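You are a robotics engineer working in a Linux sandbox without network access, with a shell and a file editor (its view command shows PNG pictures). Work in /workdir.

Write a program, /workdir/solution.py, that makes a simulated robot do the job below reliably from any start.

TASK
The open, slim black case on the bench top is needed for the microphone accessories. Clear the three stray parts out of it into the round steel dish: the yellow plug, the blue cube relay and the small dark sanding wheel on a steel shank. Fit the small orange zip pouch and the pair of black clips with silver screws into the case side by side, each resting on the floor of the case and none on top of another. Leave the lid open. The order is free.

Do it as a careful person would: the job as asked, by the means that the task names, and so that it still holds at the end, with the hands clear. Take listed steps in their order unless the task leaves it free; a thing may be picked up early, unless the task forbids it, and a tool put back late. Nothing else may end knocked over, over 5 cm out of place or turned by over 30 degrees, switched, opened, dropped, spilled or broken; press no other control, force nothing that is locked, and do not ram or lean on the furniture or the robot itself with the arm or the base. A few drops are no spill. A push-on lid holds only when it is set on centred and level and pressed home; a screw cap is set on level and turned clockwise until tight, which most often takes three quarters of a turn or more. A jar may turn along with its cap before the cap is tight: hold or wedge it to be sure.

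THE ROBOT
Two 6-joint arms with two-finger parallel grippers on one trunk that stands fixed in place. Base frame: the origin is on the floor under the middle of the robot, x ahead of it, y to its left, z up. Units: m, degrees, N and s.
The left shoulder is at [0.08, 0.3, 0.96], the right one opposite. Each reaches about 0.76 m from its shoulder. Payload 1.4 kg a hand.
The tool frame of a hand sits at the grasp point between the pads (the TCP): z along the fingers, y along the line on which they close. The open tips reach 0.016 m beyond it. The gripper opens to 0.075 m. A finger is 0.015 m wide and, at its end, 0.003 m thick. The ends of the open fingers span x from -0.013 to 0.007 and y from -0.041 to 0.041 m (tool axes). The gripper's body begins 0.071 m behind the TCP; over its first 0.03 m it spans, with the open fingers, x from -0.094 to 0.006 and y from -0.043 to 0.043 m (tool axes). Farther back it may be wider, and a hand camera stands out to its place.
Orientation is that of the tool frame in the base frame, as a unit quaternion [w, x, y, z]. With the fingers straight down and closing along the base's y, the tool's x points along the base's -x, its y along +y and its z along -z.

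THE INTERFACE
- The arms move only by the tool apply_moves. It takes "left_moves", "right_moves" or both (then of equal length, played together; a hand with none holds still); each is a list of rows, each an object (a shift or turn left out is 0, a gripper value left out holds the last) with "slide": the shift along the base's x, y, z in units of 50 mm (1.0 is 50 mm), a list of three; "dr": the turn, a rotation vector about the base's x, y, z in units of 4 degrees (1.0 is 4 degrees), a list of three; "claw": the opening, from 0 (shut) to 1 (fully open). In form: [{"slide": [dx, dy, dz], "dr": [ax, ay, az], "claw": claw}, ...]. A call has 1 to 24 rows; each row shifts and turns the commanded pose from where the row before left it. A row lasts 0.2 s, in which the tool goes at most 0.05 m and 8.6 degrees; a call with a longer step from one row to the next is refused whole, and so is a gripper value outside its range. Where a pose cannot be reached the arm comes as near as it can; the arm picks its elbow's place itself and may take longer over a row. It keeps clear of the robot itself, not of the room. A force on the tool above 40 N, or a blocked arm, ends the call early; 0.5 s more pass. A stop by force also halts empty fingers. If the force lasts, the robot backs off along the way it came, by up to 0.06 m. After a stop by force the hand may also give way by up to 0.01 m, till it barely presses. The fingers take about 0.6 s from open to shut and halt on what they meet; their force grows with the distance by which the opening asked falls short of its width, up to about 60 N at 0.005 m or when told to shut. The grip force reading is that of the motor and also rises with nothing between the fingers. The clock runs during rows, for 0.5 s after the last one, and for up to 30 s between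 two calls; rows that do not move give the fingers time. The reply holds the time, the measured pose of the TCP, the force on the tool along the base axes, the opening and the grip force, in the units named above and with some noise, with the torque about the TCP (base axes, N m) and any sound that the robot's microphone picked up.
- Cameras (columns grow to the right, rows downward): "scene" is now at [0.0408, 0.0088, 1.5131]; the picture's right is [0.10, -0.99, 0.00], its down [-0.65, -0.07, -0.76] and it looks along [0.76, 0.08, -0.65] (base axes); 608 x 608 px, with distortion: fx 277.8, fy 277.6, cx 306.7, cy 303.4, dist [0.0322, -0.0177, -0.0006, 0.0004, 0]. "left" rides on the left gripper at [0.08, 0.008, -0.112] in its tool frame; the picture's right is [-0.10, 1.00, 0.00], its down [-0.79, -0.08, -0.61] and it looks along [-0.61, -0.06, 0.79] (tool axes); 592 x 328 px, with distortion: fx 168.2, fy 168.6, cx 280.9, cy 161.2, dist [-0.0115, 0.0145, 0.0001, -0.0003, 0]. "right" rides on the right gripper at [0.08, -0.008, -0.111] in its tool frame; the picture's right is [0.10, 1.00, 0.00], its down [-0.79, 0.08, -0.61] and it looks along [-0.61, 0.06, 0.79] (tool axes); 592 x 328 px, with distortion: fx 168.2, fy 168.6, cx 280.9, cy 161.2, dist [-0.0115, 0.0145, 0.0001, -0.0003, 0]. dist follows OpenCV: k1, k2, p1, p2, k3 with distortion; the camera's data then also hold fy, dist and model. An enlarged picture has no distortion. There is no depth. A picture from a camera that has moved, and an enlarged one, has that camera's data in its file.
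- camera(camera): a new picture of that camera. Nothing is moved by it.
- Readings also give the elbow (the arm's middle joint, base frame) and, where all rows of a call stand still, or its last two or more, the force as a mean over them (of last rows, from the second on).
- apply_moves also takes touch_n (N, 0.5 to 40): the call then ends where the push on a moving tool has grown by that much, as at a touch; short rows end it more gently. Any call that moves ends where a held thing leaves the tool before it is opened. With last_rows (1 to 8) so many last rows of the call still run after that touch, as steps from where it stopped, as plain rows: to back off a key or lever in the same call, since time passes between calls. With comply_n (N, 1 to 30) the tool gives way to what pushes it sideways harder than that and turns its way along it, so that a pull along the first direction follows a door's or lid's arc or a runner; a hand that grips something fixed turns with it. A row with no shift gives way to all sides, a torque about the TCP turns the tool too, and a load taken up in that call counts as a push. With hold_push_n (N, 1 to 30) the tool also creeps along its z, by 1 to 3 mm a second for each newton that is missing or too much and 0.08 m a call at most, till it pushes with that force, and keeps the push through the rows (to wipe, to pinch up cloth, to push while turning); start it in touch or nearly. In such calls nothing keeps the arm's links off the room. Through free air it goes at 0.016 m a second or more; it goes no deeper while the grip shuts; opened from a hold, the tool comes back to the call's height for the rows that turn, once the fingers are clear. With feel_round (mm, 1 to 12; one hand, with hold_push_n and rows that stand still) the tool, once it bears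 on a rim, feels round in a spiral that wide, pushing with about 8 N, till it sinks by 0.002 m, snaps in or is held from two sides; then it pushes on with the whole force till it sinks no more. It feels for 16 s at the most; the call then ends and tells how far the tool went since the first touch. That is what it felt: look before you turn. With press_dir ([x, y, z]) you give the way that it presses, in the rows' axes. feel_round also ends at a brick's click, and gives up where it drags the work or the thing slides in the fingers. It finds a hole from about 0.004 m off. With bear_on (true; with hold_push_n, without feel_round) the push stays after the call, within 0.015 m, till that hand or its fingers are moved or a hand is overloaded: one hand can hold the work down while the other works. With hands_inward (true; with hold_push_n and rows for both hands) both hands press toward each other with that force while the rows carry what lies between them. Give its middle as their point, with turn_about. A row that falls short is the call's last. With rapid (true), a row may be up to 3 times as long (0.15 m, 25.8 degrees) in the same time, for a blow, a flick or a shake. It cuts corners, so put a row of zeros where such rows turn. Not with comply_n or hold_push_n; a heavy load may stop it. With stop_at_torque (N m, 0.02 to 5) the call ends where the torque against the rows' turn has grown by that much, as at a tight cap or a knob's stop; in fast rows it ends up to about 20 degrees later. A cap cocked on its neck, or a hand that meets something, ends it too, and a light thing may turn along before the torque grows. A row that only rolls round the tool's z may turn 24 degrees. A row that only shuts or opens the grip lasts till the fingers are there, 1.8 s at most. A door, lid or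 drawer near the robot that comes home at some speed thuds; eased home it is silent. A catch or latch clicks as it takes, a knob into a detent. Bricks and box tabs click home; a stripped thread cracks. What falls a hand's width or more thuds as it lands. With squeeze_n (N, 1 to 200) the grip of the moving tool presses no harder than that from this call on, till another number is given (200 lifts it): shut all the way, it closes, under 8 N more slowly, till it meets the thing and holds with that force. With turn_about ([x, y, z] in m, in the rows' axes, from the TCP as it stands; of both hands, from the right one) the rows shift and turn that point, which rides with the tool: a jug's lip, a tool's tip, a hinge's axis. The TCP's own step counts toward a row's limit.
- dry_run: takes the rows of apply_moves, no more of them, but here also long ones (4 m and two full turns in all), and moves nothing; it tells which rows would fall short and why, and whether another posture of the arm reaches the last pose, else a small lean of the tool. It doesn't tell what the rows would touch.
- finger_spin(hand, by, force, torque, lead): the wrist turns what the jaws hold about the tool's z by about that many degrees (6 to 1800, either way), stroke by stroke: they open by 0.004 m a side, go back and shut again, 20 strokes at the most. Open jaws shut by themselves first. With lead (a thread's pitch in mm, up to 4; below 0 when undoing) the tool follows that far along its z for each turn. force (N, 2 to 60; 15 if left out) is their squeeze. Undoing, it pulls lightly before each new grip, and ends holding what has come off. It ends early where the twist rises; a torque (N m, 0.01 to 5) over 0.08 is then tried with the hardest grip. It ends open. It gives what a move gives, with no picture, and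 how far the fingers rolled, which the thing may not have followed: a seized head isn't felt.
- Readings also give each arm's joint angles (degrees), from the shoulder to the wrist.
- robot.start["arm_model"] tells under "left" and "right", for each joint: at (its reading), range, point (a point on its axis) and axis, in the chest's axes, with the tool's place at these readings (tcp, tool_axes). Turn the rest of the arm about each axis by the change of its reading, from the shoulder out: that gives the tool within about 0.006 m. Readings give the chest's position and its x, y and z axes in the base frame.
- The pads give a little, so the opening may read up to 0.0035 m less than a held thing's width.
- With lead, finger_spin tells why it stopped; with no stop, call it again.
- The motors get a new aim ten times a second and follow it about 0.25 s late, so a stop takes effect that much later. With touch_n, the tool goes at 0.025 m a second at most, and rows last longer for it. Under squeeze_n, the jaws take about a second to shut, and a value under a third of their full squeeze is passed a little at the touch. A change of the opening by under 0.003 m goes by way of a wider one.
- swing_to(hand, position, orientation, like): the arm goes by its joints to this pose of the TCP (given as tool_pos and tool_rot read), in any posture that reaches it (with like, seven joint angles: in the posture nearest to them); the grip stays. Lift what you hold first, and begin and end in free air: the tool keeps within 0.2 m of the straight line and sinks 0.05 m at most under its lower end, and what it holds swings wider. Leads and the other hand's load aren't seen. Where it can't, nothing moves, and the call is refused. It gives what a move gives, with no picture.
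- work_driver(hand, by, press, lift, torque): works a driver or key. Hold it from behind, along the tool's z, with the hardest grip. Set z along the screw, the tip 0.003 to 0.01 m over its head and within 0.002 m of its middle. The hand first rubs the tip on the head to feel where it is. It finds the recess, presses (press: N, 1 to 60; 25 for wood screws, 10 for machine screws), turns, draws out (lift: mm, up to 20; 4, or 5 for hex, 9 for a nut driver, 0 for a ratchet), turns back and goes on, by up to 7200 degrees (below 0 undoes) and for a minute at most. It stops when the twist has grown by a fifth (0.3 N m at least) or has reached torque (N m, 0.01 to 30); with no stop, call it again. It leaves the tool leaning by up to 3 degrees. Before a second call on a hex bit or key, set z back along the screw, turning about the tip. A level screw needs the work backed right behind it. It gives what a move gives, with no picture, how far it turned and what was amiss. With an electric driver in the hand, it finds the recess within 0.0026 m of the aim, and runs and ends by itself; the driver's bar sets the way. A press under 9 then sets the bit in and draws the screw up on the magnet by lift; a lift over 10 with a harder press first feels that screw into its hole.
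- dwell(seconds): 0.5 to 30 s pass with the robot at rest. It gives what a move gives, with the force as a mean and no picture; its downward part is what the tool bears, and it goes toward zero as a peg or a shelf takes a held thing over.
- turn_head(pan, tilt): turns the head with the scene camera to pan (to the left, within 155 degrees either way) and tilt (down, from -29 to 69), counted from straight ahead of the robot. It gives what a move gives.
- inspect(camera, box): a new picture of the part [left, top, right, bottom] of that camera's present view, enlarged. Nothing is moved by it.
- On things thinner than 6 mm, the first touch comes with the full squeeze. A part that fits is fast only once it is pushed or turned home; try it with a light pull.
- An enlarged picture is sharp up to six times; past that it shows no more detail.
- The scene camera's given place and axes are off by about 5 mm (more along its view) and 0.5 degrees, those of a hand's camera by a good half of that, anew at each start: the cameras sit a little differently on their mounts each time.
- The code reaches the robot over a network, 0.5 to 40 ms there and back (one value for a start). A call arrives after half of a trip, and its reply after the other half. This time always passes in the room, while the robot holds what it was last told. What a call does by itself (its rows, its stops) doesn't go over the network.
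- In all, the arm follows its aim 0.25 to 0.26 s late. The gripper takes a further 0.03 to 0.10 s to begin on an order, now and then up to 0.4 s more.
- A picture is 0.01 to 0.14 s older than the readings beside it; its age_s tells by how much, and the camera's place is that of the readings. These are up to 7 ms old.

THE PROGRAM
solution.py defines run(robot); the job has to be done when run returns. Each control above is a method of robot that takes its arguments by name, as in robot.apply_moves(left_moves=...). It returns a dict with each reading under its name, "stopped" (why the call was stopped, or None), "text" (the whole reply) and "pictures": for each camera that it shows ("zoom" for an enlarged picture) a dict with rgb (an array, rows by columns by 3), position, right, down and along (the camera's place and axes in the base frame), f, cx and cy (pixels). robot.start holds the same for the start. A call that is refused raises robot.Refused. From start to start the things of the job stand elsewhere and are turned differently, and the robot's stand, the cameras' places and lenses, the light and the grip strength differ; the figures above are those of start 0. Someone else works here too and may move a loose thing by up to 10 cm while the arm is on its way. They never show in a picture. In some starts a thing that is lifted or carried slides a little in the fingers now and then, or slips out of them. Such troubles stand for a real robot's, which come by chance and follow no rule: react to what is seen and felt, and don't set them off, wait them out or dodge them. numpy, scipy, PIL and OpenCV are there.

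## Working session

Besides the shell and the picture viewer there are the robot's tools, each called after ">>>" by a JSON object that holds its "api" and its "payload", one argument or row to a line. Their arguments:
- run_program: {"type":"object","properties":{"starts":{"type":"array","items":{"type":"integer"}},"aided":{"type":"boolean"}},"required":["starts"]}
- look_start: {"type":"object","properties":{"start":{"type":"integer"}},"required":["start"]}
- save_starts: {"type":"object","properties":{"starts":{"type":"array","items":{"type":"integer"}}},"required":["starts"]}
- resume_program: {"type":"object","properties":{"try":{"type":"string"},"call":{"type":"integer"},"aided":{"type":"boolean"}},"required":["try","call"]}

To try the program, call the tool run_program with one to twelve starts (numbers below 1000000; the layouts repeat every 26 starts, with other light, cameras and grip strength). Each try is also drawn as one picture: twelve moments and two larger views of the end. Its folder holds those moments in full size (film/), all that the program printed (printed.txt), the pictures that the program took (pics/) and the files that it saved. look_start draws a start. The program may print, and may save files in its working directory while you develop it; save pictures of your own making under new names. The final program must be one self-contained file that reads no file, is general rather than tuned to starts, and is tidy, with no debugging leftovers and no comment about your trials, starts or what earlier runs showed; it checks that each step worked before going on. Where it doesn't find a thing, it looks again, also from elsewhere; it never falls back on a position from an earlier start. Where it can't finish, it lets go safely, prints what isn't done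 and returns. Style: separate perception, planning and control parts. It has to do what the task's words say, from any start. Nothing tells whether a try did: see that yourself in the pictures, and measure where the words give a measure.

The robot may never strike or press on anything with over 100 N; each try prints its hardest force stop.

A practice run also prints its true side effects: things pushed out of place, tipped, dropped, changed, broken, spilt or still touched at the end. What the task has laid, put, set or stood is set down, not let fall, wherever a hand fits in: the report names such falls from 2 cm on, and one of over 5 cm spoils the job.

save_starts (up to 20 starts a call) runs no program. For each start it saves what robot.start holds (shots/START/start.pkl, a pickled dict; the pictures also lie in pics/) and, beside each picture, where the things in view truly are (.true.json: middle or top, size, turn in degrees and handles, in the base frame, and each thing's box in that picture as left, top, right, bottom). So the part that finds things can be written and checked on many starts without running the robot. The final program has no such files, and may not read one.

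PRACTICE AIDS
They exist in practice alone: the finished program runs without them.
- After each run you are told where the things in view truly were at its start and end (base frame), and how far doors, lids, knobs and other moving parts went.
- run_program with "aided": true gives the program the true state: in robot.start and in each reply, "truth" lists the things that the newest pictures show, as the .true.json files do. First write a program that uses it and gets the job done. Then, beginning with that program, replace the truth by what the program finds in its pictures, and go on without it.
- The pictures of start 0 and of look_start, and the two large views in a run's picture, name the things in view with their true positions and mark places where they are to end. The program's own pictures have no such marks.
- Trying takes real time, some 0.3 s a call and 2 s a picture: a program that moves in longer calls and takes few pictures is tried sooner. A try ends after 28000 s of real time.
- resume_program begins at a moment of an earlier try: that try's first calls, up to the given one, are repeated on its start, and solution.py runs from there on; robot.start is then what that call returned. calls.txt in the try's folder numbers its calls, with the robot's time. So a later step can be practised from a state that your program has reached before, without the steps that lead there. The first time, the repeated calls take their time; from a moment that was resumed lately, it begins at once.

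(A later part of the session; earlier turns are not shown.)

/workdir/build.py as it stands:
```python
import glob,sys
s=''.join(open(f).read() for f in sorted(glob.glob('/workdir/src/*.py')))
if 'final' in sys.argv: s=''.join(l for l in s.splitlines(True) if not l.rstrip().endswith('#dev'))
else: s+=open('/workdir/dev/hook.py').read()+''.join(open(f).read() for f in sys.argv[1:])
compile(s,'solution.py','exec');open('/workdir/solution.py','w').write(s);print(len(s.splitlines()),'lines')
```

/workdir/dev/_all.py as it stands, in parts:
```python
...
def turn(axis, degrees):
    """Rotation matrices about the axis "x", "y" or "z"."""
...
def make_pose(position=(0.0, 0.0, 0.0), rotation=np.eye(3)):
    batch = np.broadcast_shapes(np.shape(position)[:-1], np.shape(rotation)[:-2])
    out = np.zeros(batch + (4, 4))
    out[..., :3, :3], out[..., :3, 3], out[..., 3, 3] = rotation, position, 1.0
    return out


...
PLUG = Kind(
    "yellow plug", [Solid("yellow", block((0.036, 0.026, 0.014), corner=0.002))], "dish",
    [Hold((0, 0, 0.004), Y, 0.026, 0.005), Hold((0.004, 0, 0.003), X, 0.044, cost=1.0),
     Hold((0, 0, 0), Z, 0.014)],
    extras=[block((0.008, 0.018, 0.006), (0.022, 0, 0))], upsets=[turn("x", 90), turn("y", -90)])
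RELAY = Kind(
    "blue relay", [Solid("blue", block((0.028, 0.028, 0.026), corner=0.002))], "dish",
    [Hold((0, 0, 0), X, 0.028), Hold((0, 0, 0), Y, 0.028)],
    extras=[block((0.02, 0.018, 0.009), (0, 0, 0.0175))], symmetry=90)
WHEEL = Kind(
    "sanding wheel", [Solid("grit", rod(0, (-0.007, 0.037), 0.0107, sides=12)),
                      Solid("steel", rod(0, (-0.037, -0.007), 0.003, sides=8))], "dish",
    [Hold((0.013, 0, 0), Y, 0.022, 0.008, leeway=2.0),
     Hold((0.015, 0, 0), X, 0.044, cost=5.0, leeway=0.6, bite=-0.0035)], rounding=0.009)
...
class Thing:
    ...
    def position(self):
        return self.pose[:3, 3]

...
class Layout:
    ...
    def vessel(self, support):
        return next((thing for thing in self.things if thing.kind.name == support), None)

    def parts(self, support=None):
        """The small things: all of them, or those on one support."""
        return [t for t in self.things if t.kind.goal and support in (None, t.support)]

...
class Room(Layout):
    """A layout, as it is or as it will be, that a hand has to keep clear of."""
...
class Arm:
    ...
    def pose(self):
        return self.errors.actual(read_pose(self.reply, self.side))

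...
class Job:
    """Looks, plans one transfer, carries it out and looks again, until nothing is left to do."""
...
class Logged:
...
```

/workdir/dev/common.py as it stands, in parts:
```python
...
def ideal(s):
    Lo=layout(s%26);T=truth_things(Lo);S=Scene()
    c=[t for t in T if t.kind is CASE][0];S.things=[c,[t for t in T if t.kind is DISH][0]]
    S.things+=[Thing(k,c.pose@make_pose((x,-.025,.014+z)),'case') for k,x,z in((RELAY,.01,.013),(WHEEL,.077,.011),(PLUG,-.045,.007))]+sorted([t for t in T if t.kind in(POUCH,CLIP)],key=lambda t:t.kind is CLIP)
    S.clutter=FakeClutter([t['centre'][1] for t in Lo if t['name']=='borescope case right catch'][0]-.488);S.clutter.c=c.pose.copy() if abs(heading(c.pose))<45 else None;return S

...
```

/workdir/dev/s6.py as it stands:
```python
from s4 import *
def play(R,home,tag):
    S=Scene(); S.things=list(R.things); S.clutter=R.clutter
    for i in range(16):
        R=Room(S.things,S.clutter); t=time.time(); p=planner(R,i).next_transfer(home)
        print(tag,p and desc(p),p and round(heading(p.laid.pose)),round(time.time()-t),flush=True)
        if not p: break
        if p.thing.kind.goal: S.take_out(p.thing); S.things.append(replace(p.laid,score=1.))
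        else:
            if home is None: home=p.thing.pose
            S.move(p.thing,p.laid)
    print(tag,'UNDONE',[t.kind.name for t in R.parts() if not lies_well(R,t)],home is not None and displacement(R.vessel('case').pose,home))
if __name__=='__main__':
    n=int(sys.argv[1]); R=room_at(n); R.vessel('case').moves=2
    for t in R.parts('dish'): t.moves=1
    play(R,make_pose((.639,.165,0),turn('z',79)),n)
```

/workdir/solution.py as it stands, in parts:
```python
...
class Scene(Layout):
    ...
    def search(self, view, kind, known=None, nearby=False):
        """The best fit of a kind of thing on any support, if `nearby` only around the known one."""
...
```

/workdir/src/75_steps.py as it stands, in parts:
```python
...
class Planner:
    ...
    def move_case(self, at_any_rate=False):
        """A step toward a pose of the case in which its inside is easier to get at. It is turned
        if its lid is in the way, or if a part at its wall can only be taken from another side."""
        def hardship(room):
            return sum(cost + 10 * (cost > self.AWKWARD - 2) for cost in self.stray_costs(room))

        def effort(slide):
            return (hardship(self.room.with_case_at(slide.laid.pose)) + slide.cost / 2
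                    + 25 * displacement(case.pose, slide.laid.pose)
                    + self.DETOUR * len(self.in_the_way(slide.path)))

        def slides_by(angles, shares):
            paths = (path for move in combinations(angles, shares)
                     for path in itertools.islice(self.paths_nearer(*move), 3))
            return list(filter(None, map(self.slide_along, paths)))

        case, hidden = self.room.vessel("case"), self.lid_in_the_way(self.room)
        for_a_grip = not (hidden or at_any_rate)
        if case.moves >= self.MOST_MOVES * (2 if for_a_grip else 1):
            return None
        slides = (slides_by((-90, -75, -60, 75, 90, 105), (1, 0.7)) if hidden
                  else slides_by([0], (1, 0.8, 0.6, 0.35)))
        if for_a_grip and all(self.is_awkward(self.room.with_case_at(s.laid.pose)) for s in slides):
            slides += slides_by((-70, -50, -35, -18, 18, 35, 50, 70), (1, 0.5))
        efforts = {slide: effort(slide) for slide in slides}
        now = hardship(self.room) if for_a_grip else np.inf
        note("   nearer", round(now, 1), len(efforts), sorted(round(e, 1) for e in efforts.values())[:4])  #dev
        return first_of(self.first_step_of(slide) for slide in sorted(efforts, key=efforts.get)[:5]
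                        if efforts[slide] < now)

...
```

```bash
cd /workdir; sed -i 's/slides_by((-70, -50, -35, -18, 18, 35, 50, 70), (1, 0.5))/slides_by((-60, -35, -18, 18, 35, 60), (1, 0.5))/' src/75_steps.py; python3 - <<'E'
import glob,re
import numpy as np
rows=[]
for f in sorted(glob.glob('runs/0[12]*/notes.txt')):
    if int(f[5:8])<12: continue
    L=open(f).read().splitlines(); plan=''; first=False
    for i,l in enumerate(L):
        if 'PLAN' in l: plan=l; first=True
        if first and ('opening' in l or 'do not get' in l):
            first=False
            s=[x for x in L[max(0,i-4):i] if 'settle' in x]
            if not s: continue
            m=re.search(r'settle (\d) miss \[(.*?)\] lead \[(.*?)\] bent (\S+)',s[-1])
            bad='do not get' in l or 'missed' in L[i+1]
            rows.append((int(m[1]),np.array(m[2].split(),float),np.array(m[3].split(),float),float(m[4]),bad,f[5:-10],plan[:70]))
print(len(rows),np.bincount([r[0] for r in rows]))
for r in rows:
    if r[0]>=4 or r[4] or r[3]>1.6: print(*r)
E
ls dev | tr '\n' ' ' | cut -c1-10; tail -25 runs/023_start4/solution.py
```

```text
423 [  9  40 134  81 159]
4 [-2.6 -0.  -1.1] [-0.8  0.9 -4. ] 0.4 False 012_start31 [124] PLAN relay>dish(556,-151) l 2.5+6.3 [b5 t45 w28|b-1 t52]
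4 [0.9 0.7 1.5] [ 2.6  4.5 -5.9] 0.4 False 012_start31 [197] PLAN  plug>dish(601,-166) r 0.4+1.6 [b0 t30 w26|b-0 t27]
4 [-0.6 -1.1 -2.5] [ 2.3  1.7 -4.6] 0.2 False 012_start31 [221] PLAN wheel>dish(583,-199) r 5.9+7.8 [b5 t50 w22|b-21 t48]
3 [-0.6 -2.7 -2.1] [-2.5 -8.  -5.7] 2.1 False 012_start31 [303] PLAN  clip>case(535,112) l 0.5+6.5 [b-5 t25 w26|b-2 t23]
4 [-1.8 -0.3 -1.5] [-3.   1.7 -7.2] 0.8 False 012_start35 [21] PLAN relay>bench(539,-62) l 0.9+4.1 [b0 t40 w28|b-2 t41]
4 [ 0.6  0.5 -1.3] [ 0.5  1.4 -8.6] 0.7 False 012_start35 [66] PLAN relay>dish(611,-150) r 0.4+0.4 [b0 t30 w28|b-0 t30]
4 [-1.1 -0.1  3.8] [-4.3 -1.  -8.5] 1.5 False 012_start35 [91] PLAN wheel>bench(567,-32) l 4.1+4.6 [b-5 t40 w44|b-0 t40]
4 [ 0.8  0.  -0.8] [  1.1   3.8 -10.4] 0.6 False 012_start35 [119] PLAN wheel>dish(629,-186) r 0.3+1.1 [b0 t25 w22|b-15 t29]
4 [-0.2  0.  -1.5] [-0.  -1.9 -7. ] 0.6 False 012_start35 [149] PLAN  plug>bench(532,-12) l 1.8+4.8 [b0 t35 w44|b-2 t35]
4 [-2.1  0.6 -1.2] [-4.3  1.7 -7.3] 1.9 False 012_start36 [21] PLAN pouch>bench(524,12) l 9.3+5.3 [b-5 t60 w40|b-1 t60]
4 [-1.4  0.6 -0.5] [-1.2  2.6 -2.5] 0.4 False 012_start36 [81] PLAN  clip>bench(495,-68) l 1.5+11.1 [b0 t45 w26|b-3 t44]
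4 [-1.   0.6 -0.4] [3.  1.4 0. ] 0.3 False 012_start36 [111] PLAN pouch>case(655,164) l 2.6+8.1 [b0 t50 w40|b18 t46]
3 [ 0.1  1.4 -4.7] [ 1.   4.2 -9.5] 2.0 False 012_start36 [213] PLAN  clip>case(648,254) l 12.0+12.3 [b25 t25 w26|b-23 t27]
4 [-2.2  0.1 -4.2] [  1.4  -1.3 -11. ] 1.3 False 012_start36 [249] PLAN relay>bench(506,-36) l 11.4+9.7 [b-30 t30 w28|b-19 t20]
4 [ 0.3 -0.2 -2. ] [ 1.7 -2.4 -7.2] 0.5 False 012_start36 [281] PLAN  clip>bench(491,394) l 7.4+9.0 [b20 t22 w26|b-9 t18]
4 [ 0.3  0.7 -0.9] [ 0.7  4.6 -7.1] 0.7 False 012_start36 [324] PLAN relay>dish(577,-120) r 0.4+0.7 [b0 t30 w28|b2 t29]
4 [-0.4  0.4 -2. ] [-1.7  1.7 -9. ] 0.8 False 012_start41 [21] PLAN pouch>bench(511,382) l 1.6+6.1 [b-10 t14 w40|b-14 t19]
4 [-0.6 -0.2 -0.6] [-0.6  4.5 -6.7] 0.8 False 012_start41 [161] PLAN  plug>dish(645,-76) r 2.7+1.0 [b0 t40 w26|b1 t38]
4 [-1.1  0.7  0.6] [ 0.7  2.5 -6.6] 0.9 False 012_start41 [192] PLAN relay>bench(505,-106) l 1.8+5.0 [b0 t35 w28|b4 t38]
4 [-3.7  0.8 -1. ] [ 2.2  2.4 -8.8] 0.5 False 012_start41 [249] PLAN wheel>bench(524,-127) l 2.6+5.8 [b-5 t45 w22|b1 t45]
4 [-1.3  0.8  0. ] [ 1.1  2.5 -6.5] 0.6 False 012_start41 [335] PLAN  clip>case(502,111) l 0.5+3.6 [b0 t30 w26|b5 t30]
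4 [-0.7  0.6 -2.5] [ 1.5 -0.9 -4. ] 0.4 False 012_start41 [396] PLAN case>bench(632,177) l 3.1+5.5 [b-15 t29 w26|b-15 t29]
4 [-3.7 -3.9 -1.6] [-1.  -0.9 -8.8] 2.2 False 012_start50 [137] PLAN  plug>dish(641,-148) r 3.9+1.0 [b-5 t50 w26|b7 t45]
4 [-0.   0.5  0.1] [ -2.8   1.2 -10.2] 0.7 False 012_start50 [250] PLAN wheel>dish(584,-181) r 0.7+1.4 [b0 t35 w22|b8 t34]
4 [ 0.7 -0.4 -0. ] [ 3.1 -0.  -6.7] 0.7 False 012_start50 [339] PLAN  clip>case(481,163) l 0.7+1.3 [b0 t35 w26|b3 t31]
4 [-1.1  0.1  1. ] [-1.7  0.9 -3.7] 0.3 False 013_start16 [21] PLAN relay>dish(609,-55) l 1.2+1.8 [b0 t40 w28|b2 t47]
4 [-0.4 -0.5  1. ] [ 3.2 -2.7 -6.4] 0.3 False 013_start16 [108] PLAN relay>dish(594,-52) l 0.7+1.5 [b0 t40 w28|b3 t42]
4 [-1.5 -0.1  0.1] [-2.6 -1.7 -8.1] 1.1 False 013_start16 [134] PLAN wheel>dish(558,-67) l 4.4+4.1 [b-5 t35 w44|b-6 t41]
4 [-0.9  0.2  0.7] [-3.7 -0.2 -6.7] 1.3 False 013_start16 [157] PLAN wheel>dish(579,-106) l 1.4+2.1 [b0 t45 w22|b-13 t52]
4 [-0.3  0.1  0.3] [ 0.1 -5.  -8.5] 0.8 False 013_start16 [243] PLAN  clip>case(659,225) l 0.6+1.9 [b0 t35 w26|b-3 t34]
4 [ 0.6  0.6 -0.2] [ 0.9 -5.  -5.4] 0.5 False 013_start16 [311] PLAN  plug>dish(624,-73) l 3.1+1.5 [b0 t50 w26|b-5 t50]
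4 [-2.  -0.1 -2.1] [-3.3 -0.9 -8.6] 0.8 False 013_start22 [21] PLAN relay>dish(571,-1) l 0.7+1.0 [b0 t35 w28|b-6 t35]
4 [-0.5  0.2 -1.9] [ -2.8  -0.4 -11. ] 1.1 False 013_start22 [46] PLAN relay>dish(574,-25) l 4.6+0.5 [b10 t36 w28|b3 t40]
4 [ 0.5 -0.5  6.5] [-4.4 -5.2 -3.6] 0.8 True 013_start22 [72] PLAN wheel>dish(544,-4) l 3.3+1.4 [b0 t35 w44|b-0 t37]
4 [-0.5 -0.4 -1.5] [-4.2 -4.2 -5.4] 1.0 False 013_start22 [99] PLAN wheel>dish(556,14) l 2.9+1.4 [b0 t35 w22|b8 t30]
4 [-2.2 -0.5 -1.1] [-1.1 -3.8 -3.7] 0.5 False 013_start22 [143] PLAN  plug>dish(520,-25) l 1.5+1.5 [b0 t30 w44|b2 t32]
4 [-0.1 -0.9 -1.5] [-3.3 -6.9 -6.5] 1.4 False 013_start22 [166] PLAN pouch>case(658,203) l 0.8+2.0 [b0 t40 w40|b11 t41]
4 [-0.8  0.3 -1.7] [ -6.7   0.1 -11. ] 1.6 True 013_start22 [242] PLAN pouch>case(659,314) l 4.9+2.7 [b-15 t15 w40|b20 t20]
4 [-0.5 -0.  -1.3] [ -2.    1.2 -10.7] 0.8 False 013_start22 [301] PLAN  clip>case(658,161) l 4.1+1.4 [b10 t36 w26|b4 t39]
2 [-1.9 -0.3 -9.8] [ -3.6  -4.  -11. ] 1.8 True 013_start22 [347] PLAN pouch>case(644,283) l 3.9+2.9 [b-15 t15 w40|b-20 t20]
2 [-4.5  0.1 -1.2] [-2.9 -2.1 -7.9] 1.8 False 013_start22 [371] PLAN  clip>case(675,261) l 6.6+0.5 [b0 t40 w60|b3 t42]
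4 [-1.5  0.4 -2. ] [-2.4 -1.9 -7.3] 0.3 True 013_start22 [424] PLAN  clip>case(653,347) l 4.6+0.6 [b5 t35 w26|b2 t35]
4 [-2.8  0.1 -3.1] [ 1.6 -1.6 -6.7] 0.5 True 013_start22 [465] PLAN  clip>case(649,335) l 3.1+2.0 [b5 t30 w26|b-5 t29]
4 [-1.2 -0.3  1.8] [-5.5 -3.9 -5. ] 1.1 True 013_start22 [529] PLAN pouch>bench(515,255) l 9.0+7.0 [b15 t18 w40|b-2 t10]
2 [-3.5  0.7 -7.7] [-5.9  1.  -9.3] 2.2 False 013_start22 [562] PLAN  clip>case(702,180) l 6.7+1.6 [b5 t50 w60|b2 t49]
4 [-0.7  0.7 -1.4] [-7.7  1.4 -6.3] 1.8 False 013_start22 [600] PLAN  clip>bench(551,204) l 4.8+11.7 [b5 t50 w60|b-1 t49]
4 [-0.6  0.1 -1.9] [-5.9 -0.3 -9.6] 1.4 False 013_start22 [630] PLAN  clip>case(679,145) l 1.3+1.9 [b5 t45 w26|b-3 t44]
4 [-1.5 -0.1  0.2] [-1.4  1.2 -5.2] 0.5 False 013_start3 [21] PLAN relay>dish(555,-5) l 1.2+0.4 [b0 t35 w28|b-1 t36]
4 [ 0.6 -0.3  0.4] [-0.4 -1.3 -5.2] 0.6 False 013_start3 [43] PLAN relay>dish(549,16) l 1.1+0.9 [b-5 t40 w28|b-3 t39]
4 [ 2.5 -0.4  3.7] [-0.6 -4.5  3.4] 0.4 True 013_start3 [68] PLAN wheel>dish(540,-32) l 4.1+1.4 [b-5 t30 w44|b3 t32]
4 [-1.3  0.8 -0.7] [-2.4  3.5 -2.9] 1.4 False 013_start3 [98] PLAN wheel>dish(519,-35) l 2.9+1.3 [b-5 t40 w22|b0 t39]
4 [-0.8  0.2  0.5] [ 0.4 -1.6 -3.2] 0.6 False 013_start3 [121] PLAN  plug>dish(525,-41) l 1.5+2.5 [b0 t30 w44|b8 t32]
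1 [ 0.9 -0.5  1.5] [ 3.5 -2.1 -1.1] 0.4 True 013_start3 [202] PLAN pouch>case(663,311) l 0.7+2.4 [b-9 t14 w40|b-11 t37]
4 [-0.  -0.5  0.4] [2.9 0.2 1.3] 0.2 True 013_start3 [225] PLAN pouch>case(657,228) l 0.4+3.4 [b2 t20 w40|b-2 t51]
4 [-2.8 -0.2 -7. ] [ 6.2 -0.4  3.9] 0.9 True 013_start3 [252] PLAN pouch>case(657,231) l 2.4+2.9 [b7 t16 w40|b-8 t50]
3 [-1.1  0.   0.5] [ 4.9 -1.  -1.3] 0.6 True 013_start3 [279] PLAN pouch>case(661,285) l 2.6+3.7 [b2 t15 w40|b-10 t46]
4 [ 2.6 -0.1  4.8] [4.2 0.3 0.2] 0.4 True 013_start3 [304] PLAN pouch>case(663,305) l 3.0+2.5 [b7 t16 w40|b-7 t45]
4 [-0.3 -0.   2.8] [ 2.6 -2.1  0.1] 0.6 False 013_start3 [388] PLAN  clip>case(648,156) l 0.6+1.0 [b-1 t25 w26|b1 t42]
4 [-1.3  0.5 -0.2] [ 1.2 -2.8 -2.4] 0.9 False 013_start3 [449] PLAN  clip>bench(536,216) l 0.6+10.5 [b0 t35 w26|b1 t36]
4 [-0.8  0.5 -4.6] [6.4 1.7 1.5] 0.7 True 013_start3 [505] PLAN wheel>dish(516,10) l 20.2+2.4 [b20 t21 w44|b4 t7]
4 [0.6 0.  2.4] [-2.9  2.8  1.9] 0.2 False 013_start3 [539] PLAN wheel>dish(525,34) r 3.5+2.3 [b0 t35 w44|b-4 t31]
4 [-1.9  0.5 -0.6] [-3.5 -1.4 -5.2] 0.6 False 016_start52 [21] PLAN relay>bench(520,-58) l 1.1+4.0 [b0 t35 w28|b-1 t35]
4 [-1.9  0.5 -2.2] [-6.2 -2.5 -8.2] 1.2 False 016_start52 [88] PLAN wheel>bench(528,4) l 3.6+5.5 [b-25 t25 w22|b16 t16]
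4 [-0.9 -0.2  1.1] [-0.8  0.5 -6.3] 0.4 False 016_start59 [21] PLAN relay>dish(563,-122) l 0.8+1.8 [b0 t40 w28|b-2 t49]
4 [ 0.1 -0.2  0.8] [ -2.4  -3.1 -10.9] 0.7 False 016_start59 [50] PLAN  plug>dish(515,-122) l 2.1+2.9 [b0 t40 w44|b4 t41]
4 [-0.1 -0.3 -0.2] [ 0.1  2.3 -5.1] 0.6 False 016_start62 [48] PLAN  clip>bench(531,-4) l 1.1+4.3 [b0 t45 w26|b1 t44]
4 [ 0.9 -0.   1.4] [-0.2  1.8 -4.6] 0.5 False 016_start62 [121] PLAN relay>dish(607,-87) l 2.3+4.7 [b5 t45 w28|b1 t49]
0 [-3.1 -0.3 -9.1] [ 0. -0. -0.] 2.4 True 016_start62 [275] PLAN pouch>case(642,212) l 0.9+0.5 [b0 t30 w40|b-3 t31]
4 [ 0.4 -0.   1. ] [ 3.4  0.9 -1.5] 0.5 False 016_start62 [310] PLAN  clip>case(522,225) l 0.4+6.9 [b0 t30 w26|b2 t31]
4 [ 0.3 -1.   2.7] [ 3.8  2.  -4.1] 0.3 False 016_start62 [342] PLAN  clip>case(682,211) l 4.1+5.0 [b0 t40 w60|b-3 t38]
4 [-0.4 -0.  -1. ] [4.1 2.6 0.2] 0.5 False 016_start62 [373] PLAN case>bench(636,207) l 2.6+3.0 [b10 t41 w26|b10 t41]
4 [-1.   0.4 -1.3] [ 1.5 -0.2 -6.2] 0.2 False 016_start70 [21] PLAN relay>dish(589,-92) l 1.1+2.2 [b0 t45 w28|b-7 t48]
4 [-2.5  1.  -2.2] [-4.8  0.7 -6.7] 2.0 False 016_start70 [113] PLAN wheel>bench(534,13) l 7.9+7.2 [b-5 t40 w44|b1 t39]
4 [-0.3  0.1  0. ] [-1.8  1.4 -0.6] 0.2 False 016_start72 [21] PLAN pouch>bench(530,-6) l 2.3+5.1 [b0 t50 w40|b2 t52]
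4 [-0.7 -0.2  0.1] [-0.8  2.4 -5.9] 0.3 False 016_start72 [122] PLAN relay>dish(560,-127) l 2.7+6.3 [b5 t45 w28|b4 t49]
4 [0.2 0.5 0.2] [-2.2 -1.6 -9.8] 0.7 False 016_start72 [149] PLAN  plug>bench(509,66) l 1.6+10.1 [b0 t35 w26|b14 t35]
4 [-1.  -1.3 -1.5] [-1.6  2.  -6.3] 0.4 False 016_start72 [193] PLAN  plug>dish(593,-160) r 2.5+0.9 [b10 t27 w26|b-1 t28]
4 [-1.9  0.5  0.4] [-3.7  0.9 -9.3] 0.9 False 016_start75 [21] PLAN relay>dish(563,-172) l 1.2+3.1 [b0 t40 w28|b8 t52]
4 [ 0.3 -0.1  0.4] [-2.6 -2.9 -8. ] 0.9 False 016_start75 [47] PLAN  plug>dish(515,-181) l 2.1+3.8 [b0 t40 w44|b-3 t47]
4 [-0.9 -0.4  0.9] [-3.6 -3.3 -6.7] 0.8 False 016_start75 [75] PLAN wheel>bench(544,50) l 8.3+6.3 [b0 t40 w44|b0 t40]
4 [-2.6  0.4 -1.7] [ 1.  -1.3 -7.5] 0.2 False 016_start77 [74] PLAN case>bench(556,135) l 3.2+3.2 [b0 t45 w9|b0 t45]
4 [-1.8  0.5 -1.1] [-0.5 -0.2 -5.8] 0.6 False 016_start77 [98] PLAN relay>dish(564,-132) l 1.3+3.1 [b0 t35 w28|b10 t47]
4 [-0.1 -0.3 -1.1] [-1.3 -2.6 -9.7] 0.3 False 016_start77 [126] PLAN wheel>dish(525,-165) l 2.4+4.5 [b0 t40 w22|b-8 t49]
4 [-1.  -1.   0.5] [-3.1 -1.1 -4.9] 0.9 False 016_start77 [167] PLAN  plug>dish(579,-174) r 2.8+2.1 [b0 t40 w26|b-3 t41]
4 [-0.2 -0.7 -1.9] [-2.3 -6.2 -8.7] 0.5 False 016_start77 [195] PLAN pouch>bench(539,317) l 3.9+4.4 [b-10 t11 w40|b-3 t11]
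4 [-0.8 -0.1 -2.2] [-5.1 -3.6 -8.7] 1.4 False 016_start77 [212] PLAN pouch>bench(524,331) l 3.2+4.5 [b-10 t10 w40|b1 t3]
4 [-2.1 -0.2 -0.8] [-5.8  0.4 -4.1] 1.0 False 018_start1059 [27] PLAN relay>dish(569,-45) l 0.6+1.0 [b0 t35 w28|b7 t35]
4 [-0.9 -0.6 -1.6] [-7.7 -5.3 -7.9] 1.1 False 018_start1059 [80] PLAN wheel>dish(557,-90) l 4.7+4.7 [b-15 t16 w22|b-32 t32]
4 [-1.1 -0.8 -1. ] [-8.  -6.  -3.7] 1.3 False 018_start1059 [155] PLAN  clip>case(625,238) l 0.3+1.1 [b0 t25 w26|b-1 t27]
4 [-1.9 -0.   0.2] [-1.8  1.8 -3.9] 0.5 False 018_start12 [21] PLAN relay>dish(602,-71) l 0.8+2.9 [b0 t40 w28|b3 t48]
4 [ 0.4 -0.1  0.9] [ 1.3 -2.9 -8.5] 0.7 False 018_start12 [81] PLAN  plug>dish(599,-122) l 3.2+4.4 [b0 t45 w44|b-14 t55]
4 [-0.8  0.5 -3. ] [ -4.8  -1.7 -11. ] 1.4 False 018_start12 [142] PLAN wheel>bench(520,-4) l 3.2+5.9 [b25 t25 w22|b-14 t14]
4 [ 0.2 -0.3 -0.1] [ 0.4  1.8 -6.3] 0.8 True 018_start12 [207] PLAN wheel>dish(632,-113) l 6.5+6.1 [b-0 t10 w44|b-6 t56]
3 [ 0.2  0.2 -0.8] [-0.6 -1.5 -6. ] 0.7 True 018_start12 [233] PLAN wheel>dish(599,-119) l 6.8+3.3 [b-0 t25 w44|b-3 t55]
2 [-0.4  0.7 -0.7] [-0.9 -2.3 -3.2] 0.3 True 018_start12 [257] PLAN wheel>bench(528,17) l 6.4+10.0 [b-13 t13 w44|b-1 t36]
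2 [-0.4 -0.1 -0.6] [-0.8  1.6 -4.7] 0.8 True 018_start12 [274] PLAN wheel>bench(513,31) l 0.7+5.8 [b-4 t4 w22|b-8 t8]
3 [-0.5 -0.3 -0.6] [ 1.5  0.3 -8. ] 0.7 True 018_start12 [292] PLAN wheel>dish(605,-134) r 10.1+5.7 [b-3 t60 w44|b-9 t27]
3 [-0.6  0.6  1.2] [ 2.4  0.9 -6.9] 0.6 True 018_start12 [335] PLAN wheel>dish(644,-116) r 10.9+2.2 [b1 t55 w44|b5 t46]
2 [-0.5  0.6  0.1] [ 2.3  2.3 -5.4] 0.5 True 018_start12 [354] PLAN wheel>dish(614,-125) r 5.5+1.9 [b-16 t47 w22|b-3 t37]
4 [-1.6 -2.7  2. ] [-2.7  3.9 -8.8] 1.1 True 018_start12 [374] PLAN wheel>dish(602,-128) r 3.8+1.7 [b-6 t45 w22|b-1 t37]
4 [-0.  -0.   0.1] [-0.8  0.  -6.2] 0.8 True 018_start12 [419] PLAN wheel>bench(524,14) l 2.3+8.8 [b7 t7 w22|b6 t23]
2 [ 0.5 -0.4 -0.8] [-0.6 -1.1 -5.6] 0.8 True 018_start12 [459] PLAN wheel>bench(522,-2) l 2.3+8.2 [b6 t6 w22|b-16 t26]
1 [ 0.2 -0.2 -0.5] [ 4.  -1.5  0. ] 0.4 True 018_start12 [532] PLAN wheel>dish(644,-107) l 25.4+4.0 [b-9 t46 w44|b-4 t56]
2 [ 0.3 -0.5  0.6] [ 2.9 -1.  -0.7] 0.4 True 018_start12 [554] PLAN wheel>dish(602,-119) l 27.4+4.1 [b-9 t46 w44|b-9 t56]
2 [-0.1  0.6  0.1] [-2.   2.7 -8. ] 0.7 True 018_start12 [629] PLAN wheel>dish(608,-128) r 2.5+2.4 [b-13 t37 w22|b7 t32]
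4 [-1.2 -1.1  0.4] [-1.   4.1 -5.2] 0.8 True 018_start12 [679] PLAN wheel>dish(623,-116) r 6.8+4.7 [b7 t26 w44|b-11 t19]
2 [-0.  -0.1 -0.8] [-0.2  1.2 -5. ] 1.0 True 018_start12 [710] PLAN wheel>dish(647,-110) l 6.4+5.0 [b12 t15 w44|b-8 t57]
4 [0.4 0.3 1.4] [-1.3  2.3 -6.6] 0.6 True 018_start12 [735] PLAN wheel>dish(650,-101) r 8.9+2.5 [b17 t57 w44|b4 t45]
2 [-0.6  0.4 -0.7] [-0.5  2.8 -4.5] 0.7 True 018_start12 [755] PLAN wheel>dish(647,-113) r 7.5+2.4 [b26 t43 w44|b-4 t54]
2 [-0.5 -0.1 -0.5] [-0.1  0.6 -5.7] 0.8 True 018_start12 [783] PLAN wheel>dish(641,-104) l 8.7+4.3 [b12 t23 w44|b-8 t56]
4 [-0.3  0.   0.6] [ 2.3 -0.3 -4.6] 0.7 True 018_start12 [809] PLAN wheel>dish(641,-110) l 9.0+4.5 [b27 t33 w44|b-8 t56]
4 [-0.6 -0.9 -1.4] [-0.5  4.2 -4.9] 0.5 False 018_start16 [160] PLAN wheel>dish(613,-97) r 0.5+1.7 [b0 t30 w22|b-4 t31]
4 [ 0.9 -0.3  2. ] [-1.3 -1.3 -6.2] 0.7 False 018_start16 [191] PLAN pouch>case(665,257) l 0.1+3.1 [b0 t15 w40|b-18 t22]
4 [-0.6 -0.8  0.9] [-6.6 -5.7 -5.7] 1.0 False 018_start16 [212] PLAN pouch>case(664,212) l 0.6+2.9 [b0 t35 w40|b12 t39]
4 [ 0.7 -0.3  2.4] [-2.9  1.3  3.8] 0.7 True 018_start16 [308] PLAN  clip>case(660,293) l 3.8+0.5 [b0 t40 w26|b1 t39]
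4 [-1.2  0.2 -0.4] [-1.9  1.  -1.1] 0.5 True 018_start16 [354] PLAN  clip>case(669,112) l 3.3+1.0 [b0 t40 w26|b1 t42]
4 [-0.5  0.3  3. ] [-4.5  1.1 -4. ] 0.4 True 018_start16 [390] PLAN  clip>case(665,142) l 5.4+1.1 [b0 t35 w26|b1 t37]
2 [-0.3  0.1  1.8] [-4.1  2.1  2.9] 0.8 True 018_start16 [424] PLAN  clip>case(658,121) l 2.5+1.2 [b0 t40 w26|b-3 t42]
3 [-0.1 -0.9  1.2] [-1.5 -0.5 -2.7] 0.3 True 018_start16 [457] PLAN  clip>case(662,121) l 5.3+1.3 [b0 t35 w26|b-4 t40]
4 [-0.5 -0.2  2.8] [-3.7  3.4  3.3] 0.6 True 018_start16 [477] PLAN  clip>case(662,128) l 4.4+0.9 [b0 t35 w26|b3 t38]
2 [-1.1  0.4  0.4] [-1.   1.6 -4.4] 0.3 True 018_start16 [499] PLAN  clip>case(660,128) l 4.5+1.2 [b0 t40 w26|b-0 t44]
4 [ 2.4 -2.4  2.1] [-4.   7.   1.9] 0.3 True 018_start16 [530] PLAN  clip>case(665,154) l 5.5+1.3 [b0 t35 w26|b5 t39]
1 [-1.1 -0.3  2. ] [-2.5  0.2 -2.5] 0.8 True 018_start16 [564] PLAN  clip>case(659,129) l 5.9+0.9 [b0 t40 w26|b-2 t40]
4 [-1.6  0.7  0.9] [-8.   3.2 -2.9] 1.3 False 018_start16 [625] PLAN  clip>case(732,308) l 1.3+1.9 [b-5 t45 w26|b12 t51]
0 [ -7.3  -0.2 -14.3] [-0.  0. -0.] 1.7 True 018_start16 [655] PLAN  clip>bench(572,240) l 4.6+17.5 [b-0 t50 w26|b0 t45]
4 [1.3 0.7 2.2] [-2.3  3.7 -3.3] 0.6 False 018_start16 [668] PLAN wheel>dish(580,-82) r 9.4+2.2 [b-10 t41 w44|b4 t39]
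4 [-1.6 -0.  -1.9] [-4.6  0.6 -9. ] 1.4 False 018_start22 [21] PLAN relay>dish(555,8) l 0.9+0.8 [b0 t30 w28|b2 t32]
4 [-2.2  1.4 -1.8] [-3.9 -0.2 -5.3] 1.6 False 018_start22 [50] PLAN relay>dish(573,-7) l 0.5+0.7 [b0 t35 w28|b-2 t37]
4 [-2.6 -0.4 -1.8] [-2.9 -5.2 -6.4] 1.2 False 018_start22 [76] PLAN  plug>dish(552,-52) l 1.5+2.3 [b0 t30 w44|b12 t33]
4 [-2.4  0.3 -3. ] [-3.8 -1.5 -7.8] 2.2 False 018_start22 [98] PLAN wheel>dish(513,14) l 8.8+2.2 [b-5 t30 w44|b-6 t29]
4 [-2.4  0.1 -2.6] [-6.1 -0.6 -6.8] 2.2 False 018_start22 [118] PLAN wheel>dish(540,-52) l 5.7+2.9 [b-15 t29 w22|b-13 t29]
4 [-0.2 -0.7 -1.8] [-0.2 -5.1 -7.5] 1.3 False 018_start22 [143] PLAN pouch>case(655,192) l 0.6+2.5 [b0 t35 w40|b14 t42]
4 [ 0.7  0.2 -0.9] [ 4.5 -2.  -4.6] 0.5 False 018_start22 [185] PLAN pouch>case(663,290) l 7.8+3.1 [b5 t45 w40|b-14 t44]
4 [-0.9  0.2 -2. ] [ 1.8  1.3 -7. ] 0.7 False 018_start22 [275] PLAN  clip>case(635,340) l 1.3+8.9 [b10 t14 w26|b-22 t22]
4 [-1.5 -2.  -2. ] [-2.4  1.  -6. ] 1.8 True 018_start22 [304] PLAN  clip>case(650,193) l 2.8+1.9 [b-5 t45 w26|b0 t45]
4 [-1.6  0.3 -2.3] [ 2.  -4.2 -7. ] 0.5 True 018_start22 [333] PLAN  clip>case(653,190) l 7.6+2.6 [b-10 t51 w26|b0 t50]
4 [-1.7 -0.7 -1.6] [-3.6 -1.3 -6.3] 1.5 False 018_start22 [351] PLAN  clip>case(673,226) l 4.6+2.0 [b-5 t35 w26|b-1 t36]
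4 [-0.   0.   1.9] [-0.2 -1.3 -4.4] 0.7 False 018_start22 [389] PLAN  plug>dish(531,11) l 6.6+1.6 [b0 t30 w26|b2 t25]
0 [ -5.8   0.9 -24.9] [0. 0. 0.] 3.1 True 018_start22 [427] PLAN  clip>case(675,162) l 3.7+2.7 [b-5 t35 w26|b-0 t38]
3 [-0.2 -0.2  0.5] [ 0.2 -0.5 -7.7] 1.0 True 018_start22 [440] PLAN  clip>bench(525,238) l 2.6+7.7 [b5 t45 w26|b-3 t43]
0 [ -7.9  -0.7 -27.9] [0. 0. 0.] 3.9 True 018_start22 [458] PLAN  clip>case(634,351) l 5.6+7.1 [b-15 t33 w26|b22 t30]
0 [ -7.3   3.8 -23.7] [0. 0. 0.] 4.0 True 018_start22 [471] PLAN  clip>bench(546,196) l 4.0+6.3 [b-10 t46 w26|b-4 t46]
4 [-3.8  0.8 -2.3] [-0.2  1.4 -6.4] 2.0 False 018_start22 [495] PLAN  clip>case(673,233) l 2.3+1.9 [b-5 t45 w26|b2 t46]
4 [-1.   0.1 -1.2] [ 1.7  2.6 -7.9] 1.1 True 018_start22 [536] PLAN  clip>case(659,178) l 3.7+0.8 [b-0 t45 w26|b-1 t44]
4 [-1.7  0.2 -1.5] [ 2.  -1.6 -6.7] 0.7 False 018_start22 [554] PLAN  clip>case(651,216) l 2.2+2.0 [b-0 t45 w26|b1 t44]
4 [-0.4 -0.1 -1.8] [ 3.4 -1.1 -7.7] 0.5 False 018_start22 [592] PLAN  clip>case(648,184) l 5.6+0.5 [b5 t35 w26|b-0 t37]
4 [-0.1  0.1 -0.6] [-1.2  2.5 -6.5] 1.0 True 018_start36 [127] PLAN relay>dish(601,-69) l 2.4+6.4 [b5 t45 w28|b8 t51]
4 [-0.3 -0.1 -2.6] [ -4.   -1.7 -11. ] 1.2 False 018_start36 [222] PLAN relay>bench(494,-131) l 3.5+14.1 [b15 t16 w28|b-23 t25]
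4 [-0.3 -0.  -2.1] [-3.5  0.4 -8.5] 0.7 False 018_start36 [288] PLAN pouch>case(635,192) l 1.1+0.6 [b-5 t30 w40|b1 t33]
4 [ 0.2 -0.7  2.4] [ 0.4  1.5 -3.9] 0.6 False 018_start36 [372] PLAN case>bench(613,210) l 1.9+3.3 [b10 t31 w26|b10 t31]
4 [ 0.3 -0.2  1.9] [ 1.  -0.  -1.9] 0.6 False 018_start36 [402] PLAN case>bench(574,202) l 1.7+1.7 [b10 t31 w26|b10 t31]
4 [-0.7  0.6  0. ] [ 0.8  0.5 -2.4] 0.5 False 018_start36 [424] PLAN case>bench(613,210) l 1.9+3.3 [b10 t31 w26|b10 t31]
4 [-0.3 -0.4  0.7] [-1.3  1.6 -6.7] 0.4 False 019_start12 [21] PLAN relay>dish(579,-92) l 1.3+2.0 [b0 t40 w28|b-8 t44]
4 [-2.2 -0.2 -2.4] [-4.7 -2.5 -8.1] 1.7 False 019_start12 [72] PLAN wheel>bench(525,70) l 3.7+5.6 [b-25 t25 w22|b9 t9]
4 [-0.1  0.8 -1. ] [-3.1  4.1 -8.5] 0.7 False 019_start12 [167] PLAN  plug>dish(633,-119) r 0.6+1.3 [b0 t35 w26|b2 t35]
1 [-5.   3.4 -4.7] [-1.5 -3.6 -7.1] 2.0 False 019_start12 [289] PLAN  clip>case(665,244) l 12.1+1.7 [b-25 t38 w26|b4 t34]
4 [-1.2  0.4  1.1] [-1.9  0.  -3.4] 0.4 False 019_start16 [21] PLAN relay>dish(567,-52) l 1.2+1.1 [b0 t40 w28|b-1 t38]
4 [-1.5 -1.2 -1.6] [-0.3  3.7 -7. ] 0.4 False 019_start16 [136] PLAN wheel>dish(606,-61) r 0.7+2.2 [b0 t35 w22|b-4 t37]
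4 [-0.8  0.3 -1.5] [-5.2 -1.5 -8.8] 0.9 False 019_start16 [273] PLAN pouch>case(650,251) l 5.0+3.0 [b-20 t36 w22|b-17 t34]
4 [-1.8  0.7 -1.5] [ 1.8 -1.7 -3.9] 0.2 False 019_start3 [41] PLAN relay>dish(552,-11) l 3.8+0.9 [b-10 t27 w28|b2 t31]
4 [-1.1 -0.   0.1] [-1.7  0.1 -7.4] 0.8 False 019_start4 [75] PLAN wheel>dish(615,-67) l 4.1+5.3 [b-25 t25 w22|b39 t39]
4 [-0.2  0.7 -1.2] [ -2.1   2.  -10.2] 1.0 False 019_start4 [247] PLAN pouch>case(638,257) l 7.0+3.6 [b-20 t21 w22|b-21 t21]
4 [-1.7 -0.3  0.2] [ 2.3  0.2 -5.2] 0.3 False 019_start6 [21] PLAN relay>dish(580,-23) l 1.1+1.3 [b0 t35 w28|b0 t39]
3 [-0.7  0.1 -0.7] [ 1.3 -2.1 -4.6] 0.1 True 019_start6 [68] PLAN  plug>dish(622,-41) l 2.1+2.4 [b0 t40 w26|b-1 t49]
4 [ 0.3 -0.2  1.2] [-1.  -2.1 -6. ] 0.2 False 019_start6 [152] PLAN  plug>dish(616,-56) l 3.1+2.8 [b0 t45 w44|b4 t47]
4 [-1.2 -0.3  0.3] [-3.8 -4.6 -6.6] 1.2 False 019_start6 [210] PLAN pouch>case(588,150) l 2.4+1.2 [b-10 t10 w40|b-13 t13]
4 [ 1.2 -0.3  2.3] [ 0.5 -1.   3. ] 1.0 False 019_start6 [291] PLAN  clip>case(608,295) l 0.3+3.3 [b1 t25 w26|b-14 t28]
4 [-1.1  1.2  0.4] [-0.5 -1.1 -5.2] 0.0 False 019_start8 [21] PLAN relay>dish(545,-147) l 1.3+2.9 [b0 t40 w28|b1 t46]
4 [-0.4  0.2  3.4] [-1.4 -4.9  2.5] 0.3 False 019_start8 [101] PLAN case>bench(625,208) l 2.7+1.9 [b-10 t18 w9|b-10 t18]
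1 [-4.6  0.1 -9.2] [-2.4 -3.4 -5.7] 2.2 True 019_start8 [206] PLAN  plug>bench(491,-38) l 6.7+4.5 [b-5 t40 w26|b-3 t39]
4 [-0.7  0.4 -2.9] [ -5.8  -3.5 -10.6] 1.3 False 019_start8 [218] PLAN  plug>bench(511,-19) l 3.3+5.1 [b10 t10 w44|b-8 t8]
0 [ -8.    3.9 -24.6] [ 0. -0.  0.] 3.7 True 019_start8 [274] PLAN  plug>bench(521,-285) r 0.2+5.3 [b0 t20 w26|b-0 t21]
4 [ -0.1  -2.  -13.5] [  6.9  -5.4 -11. ] 1.7 True 019_start8 [298] PLAN  plug>dish(546,-201) r 1.1+1.4 [b10 t11 w26|b5 t9]
0 [ -6.6  -1.8 -32.5] [ 0. -0. -0.] 3.4 True 019_start8 [349] PLAN  plug>dish(534,-189) r 1.2+3.4 [b-10 t10 w26|b2 t2]
2 [-0.7 -0.9 -0.3] [-1.4 -3.3 -3.8] 0.8 True 019_start8 [392] PLAN pouch>case(582,16) l 0.6+1.3 [b0 t35 w40|b-7 t35]
4 [-0.3 -0.4  5. ] [-1.6 -1.5 -5.8] 0.3 True 019_start8 [466] PLAN  clip>case(620,54) l 4.5+1.6 [b-23 t54 w26|b2 t37]
3 [-1.5  1.5 -1.9] [ -3.6  -1.8 -11. ] 2.0 False 019_start8 [510] PLAN  clip>case(615,38) l 1.5+1.2 [b28 t35 w26|b-1 t41]
2 [ 0.5  0.2 -0. ] [-0.3 -3.8 -5.2] 0.3 True 019_start8 [583] PLAN  clip>case(551,1) l 0.4+1.0 [b28 t47 w26|b-1 t27]
1 [-0.8  0.9  0.9] [-2.1  2.5 -5.2] 0.5 True 020_start12 [74] PLAN  clip>bench(511,60) l 3.2+0.1 [b0 t15 w60|b-0 t85]
4 [-1.6  0.  -1.2] [-3.9  2.9 -7.8] 1.2 False 020_start12 [225] PLAN wheel>bench(513,-0) l 2.4+7.1 [b-20 t21 w22|b21 t22]
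4 [-1.2 -0.1  1.1] [-1.8 -0.7 -2.5] 0.2 False 020_start16 [97] PLAN relay>dish(564,-64) l 1.1+1.3 [b0 t35 w28|b0 t37]
4 [-1.6 -1.3 -1. ] [-2.6  2.2 -3.6] 0.3 False 020_start16 [246] PLAN wheel>dish(573,-88) r 0.5+1.8 [b0 t30 w22|b-2 t28]
4 [-3.   0.3 -2.6] [ 2.  -1.4 -7.4] 0.6 False 020_start22 [21] PLAN relay>dish(576,-25) l 1.2+0.6 [b0 t40 w28|b-0 t38]
4 [-2.9  0.2 -2.3] [-4.  -3.4 -7.4] 1.3 False 020_start22 [50] PLAN  plug>dish(555,5) l 1.5+1.6 [b0 t30 w44|b8 t31]
3 [-3.6 -0.1 -1.2] [-2.2 -2.4 -8.8] 1.7 False 020_start22 [80] PLAN wheel>dish(507,11) l 8.4+2.5 [b-5 t30 w44|b-6 t26]
4 [-0.9  0.5  0.6] [-3.5 -5.3 -9.5] 1.0 False 020_start22 [99] PLAN wheel>dish(525,-19) l 7.6+1.6 [b0 t45 w44|b-4 t45]
4 [ 0.3 -0.9 -1.7] [-1.2 -6.7 -9.3] 1.1 False 020_start22 [128] PLAN pouch>case(658,311) l 0.4+3.0 [b0 t30 w40|b-15 t33]
4 [-1.1 -0.2  0.3] [-3.3  1.8 -4.1] 0.9 False 020_start3 [21] PLAN pouch>bench(517,360) l 0.3+0.8 [b5 t5 w40|b-72 t72]
4 [-0.3 -0.2 -1. ] [-2.3 -2.6 -6.2] 0.7 False 020_start3 [132] PLAN wheel>dish(507,-20) l 4.7+3.3 [b-20 t20 w22|b-16 t16]
4 [-0.4  0.3  0.9] [-1.2 -2.7 -7.1] 0.9 False 020_start4 [42] PLAN  clip>bench(509,108) l 3.2+0.1 [b0 t10 w60|b0 t80]
4 [-1.9 -0.  -0.4] [-7.1  2.4 -4.9] 1.4 False 020_start6 [84] PLAN relay>dish(561,-53) l 1.1+1.3 [b0 t35 w28|b-6 t38]
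4 [-1.3  0.4 -1.5] [-6.1  2.4 -5.1] 0.9 False 020_start6 [135] PLAN wheel>dish(606,-26) l 3.9+6.0 [b-25 t25 w22|b29 t29]
4 [-0.7  0.  -1. ] [-2.2 -0.7  3.4] 0.3 False 020_start6 [162] PLAN  clip>bench(535,401) l 0.3+5.4 [b5 t7 w26|b-54 t54]
4 [-1.1 -0.2  0.1] [-8.  -0.2 -2.5] 1.2 False 020_start6 [215] PLAN  clip>case(654,153) l 0.6+0.8 [b0 t35 w26|b0 t38]
4 [-1.4 -1.1  0.5] [-7.1 -5.2 -1.3] 1.9 False 020_start6 [243] PLAN  clip>case(664,318) l 0.6+1.1 [b0 t35 w26|b1 t37]
4 [-1.1  0.5  0.8] [-1.2 -1.4 -4.6] 0.1 False 020_start8 [21] PLAN relay>dish(540,-128) l 1.2+2.2 [b0 t40 w28|b9 t44]
3 [-3.5  0.7 -2.5] [-3.7  1.7 -6.9] 1.7 False 020_start8 [92] PLAN wheel>bench(538,-29) l 8.4+5.9 [b-5 t35 w44|b1 t37]
4 [-0.4 -1.   0.7] [ 0.1  2.3 -5.6] 0.7 False 020_start8 [135] PLAN wheel>dish(573,-185) r 0.2+2.2 [b0 t20 w22|b-3 t20]
4 [-1.2  0.5  0.1] [-2.8 -3.9 -7.4] 0.8 False 020_start8 [225] PLAN  clip>bench(505,325) l 7.2+6.0 [b-5 t30 w60|b-1 t81]
4 [ 1.5 -0.   3.4] [ 0.5 -0.9 -6.4] 0.5 False 022_start12 [21] PLAN pouch>bench(513,373) l 0.2+6.5 [b5 t5 w22|b-54 t54]
_all.py ca
_run = run
def run(robot):
    LOG.clear(); LINES.clear(); t = time.process_time(); w = time.time()
    import signal
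    def late(*a): raise TimeoutError("watchdog")
    with suppress(Exception): signal.signal(signal.SIGVTALRM, late); signal.setitimer(signal.ITIMER_VIRTUAL, 1200)
    try: _run(Logged(robot))
    except Exception: note(traceback.format_exc()); print("CRASH", traceback.format_exc()[-600:])
    finally:
        note("cpu", round(time.process_time() - t), "wall", round(time.time() - w), "MB", __import__("resource").getrusage(0).ru_maxrss >> 10)
        open("notes.txt", "w").write("\n".join(LINES) + "\n"); pickle.dump(LOG, open("log.pkl", "wb"))
def _setback(self, *a): Exception.__init__(self, *a); note("SETBACK", *a)
Setback.__init__ = _setback

_next = Job.next_transfer
def _nt(self):
    for t in self.scene.parts():
        if t.support == t.kind.goal: t.moves = max(t.moves, 1)
    if any(t.kind is POUCH and t.support == "case" and not t.roll for t in self.scene.things): return None
    return _next(self)
Job.next_transfer = _nt
_init = Logged.__init__
def _li(s, r):
    _init(s, r); st = dict(r.dwell(seconds=1.0)); st["pictures"] = {c: r.camera(camera=c)["pictures"][c] for c in ("scene", "left", "right")}; s.start = st
Logged.__init__ = _li
```

```bash
cd /workdir; cat > dev/res2.py <<'E'

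_next = Job.next_transfer
def _nt(self):
    if self.home_of_case is None:
        self.home_of_case = make_pose((.639, .165, 0), turn("z", 79)); self.scene.vessel("case").moves = 2
        for t in self.scene.parts(): t.moves = 1
    return _next(self)
Job.next_transfer = _nt
_init = Logged.__init__
def _li(s, r):
    _init(s, r); st = dict(r.dwell(seconds=1.0)); st["pictures"] = {c: r.camera(camera=c)["pictures"][c] for c in ("scene", "left", "right")}; s.start = st
Logged.__init__ = _li
E
python3 build.py dev/res2.py; cd dev; sed -i 's/S.take_out(p.thing);/S.things.remove(p.thing);/' s6.py; cat > s7.py <<'E'
from s6 import *
for s,kind,loc in ((4,RELAY,(-.11,-.038,0)),(25,PLUG,(-.045,-.04,0)),(4,WHEEL,(.07,-.042,0)),(12,PLUG,(-.045,.04,0))):
    S=ideal(s); c=S.vessel('case'); t=[t for t in S.things if t.kind is kind][0]
    t.pose=c.pose@make_pose((loc[0],loc[1],t.position[2]),turn('z',loc[2]))
    play(Room(S.things,S.clutter),None,f'{s}{kind.name[-5:]}')
E
OMP_NUM_THREADS=1 OPENBLAS_NUM_THREADS=1 nohup nice timeout 700 python3 s7.py > o3.txt 2>&1 &
```

```text
2661 lines
```

>>> {"api": "resume_program", "payload": {
  "try": "025_start2615",
  "call": 328
}}

```text
start 2615: the program ran to its end; ended at 1338 s after 239 calls; force stops 0; side effects: none; picture: runs/026_start2615/film.png
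truly, at the start (base frame, m): flap wheel middle [0.679, 0.244, 0.865], turned 80.0 degrees; steel parts dish middle [0.637, -0.103, 0.861], turned 14.0 degrees; relay middle [0.667, 0.178, 0.867], turned 80.0 degrees; power connector middle [0.658, 0.123, 0.861], turned 80.0 degrees; zip pouch middle [0.505, 0.302, 0.851], turned -104.0 degrees; microphone case top [0.641, 0.172, 0.854], turned 79.0 degrees; microphone clip middle [0.496, 0.08, 0.853], turned -156.0 degrees; microphone clip middle [0.481, 0.188, 0.853], turned 131.0 degrees; microphone case lid middle [0.552, 0.189, 0.929], turned to 100.0 degrees (shut 0.0, open 100.0); borescope case right catch middle [0.553, 0.488, 0.873], turned to -0.0 degrees (shut 0.0, open 85.0); microphone case middle [0.641, 0.172, 0.855], turned 79.0 degrees; tool case middle [0.589, -0.505, 0.655], turned -88.0 degrees; borescope case left catch middle [0.553, 0.632, 0.873], turned to -0.0 degrees (shut 0.0, open 85.0); parts box middle [0.59, -0.12, 0.615], turned -92.0 degrees; tool case middle [0.589, -0.505, 0.615], turned -89.0 degrees; zip pouch middle [0.6, -0.305, 0.54], turned -90.0 degrees
truly, at the end (base frame, m): flap wheel middle [0.635, -0.126, 0.864], turned -34.0 degrees; steel parts dish middle [0.637, -0.103, 0.861], turned 14.0 degrees; relay middle [0.619, -0.085, 0.867], turned -24.0 degrees; power connector middle [0.67, -0.093, 0.861], turned 0.0 degrees; zip pouch middle [0.635, 0.232, 0.865], turned -99.0 degrees; microphone case top [0.634, 0.174, 0.854], turned 83.0 degrees; microphone clip middle [0.614, 0.141, 0.867], turned -94.0 degrees; borescope case right catch middle [0.553, 0.488, 0.873], turned to -0.0 degrees (shut 0.0, open 85.0); borescope case left catch middle [0.553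, 0.632, 0.873], turned to -0.0 degrees (shut 0.0, open 85.0); microphone case lid middle [0.545, 0.185, 0.929], turned to 100.0 degrees (shut 0.0, open 100.0); tool case middle [0.589, -0.505, 0.655], turned -88.0 degrees
truly, parts that move: microphone case lid turns from 0 (shut) to 100 (open) degrees: 100 at the start, 96.5 to 100 on the way, 100 at the end; borescope case right catch turns from 0 (shut) to 85 (open) degrees: -0 at the start, -0 to -0 on the way, -0 at the end; borescope case left catch turns from 0 (shut) to 85 (open) degrees: -0 at the start, -0 to -0 on the way, -0 at the end; borescope case lid turns from 0 (shut) to 108 (open) degrees: 108 at the start, 108 to 108 on the way, 108 at the end
The job is done.
```

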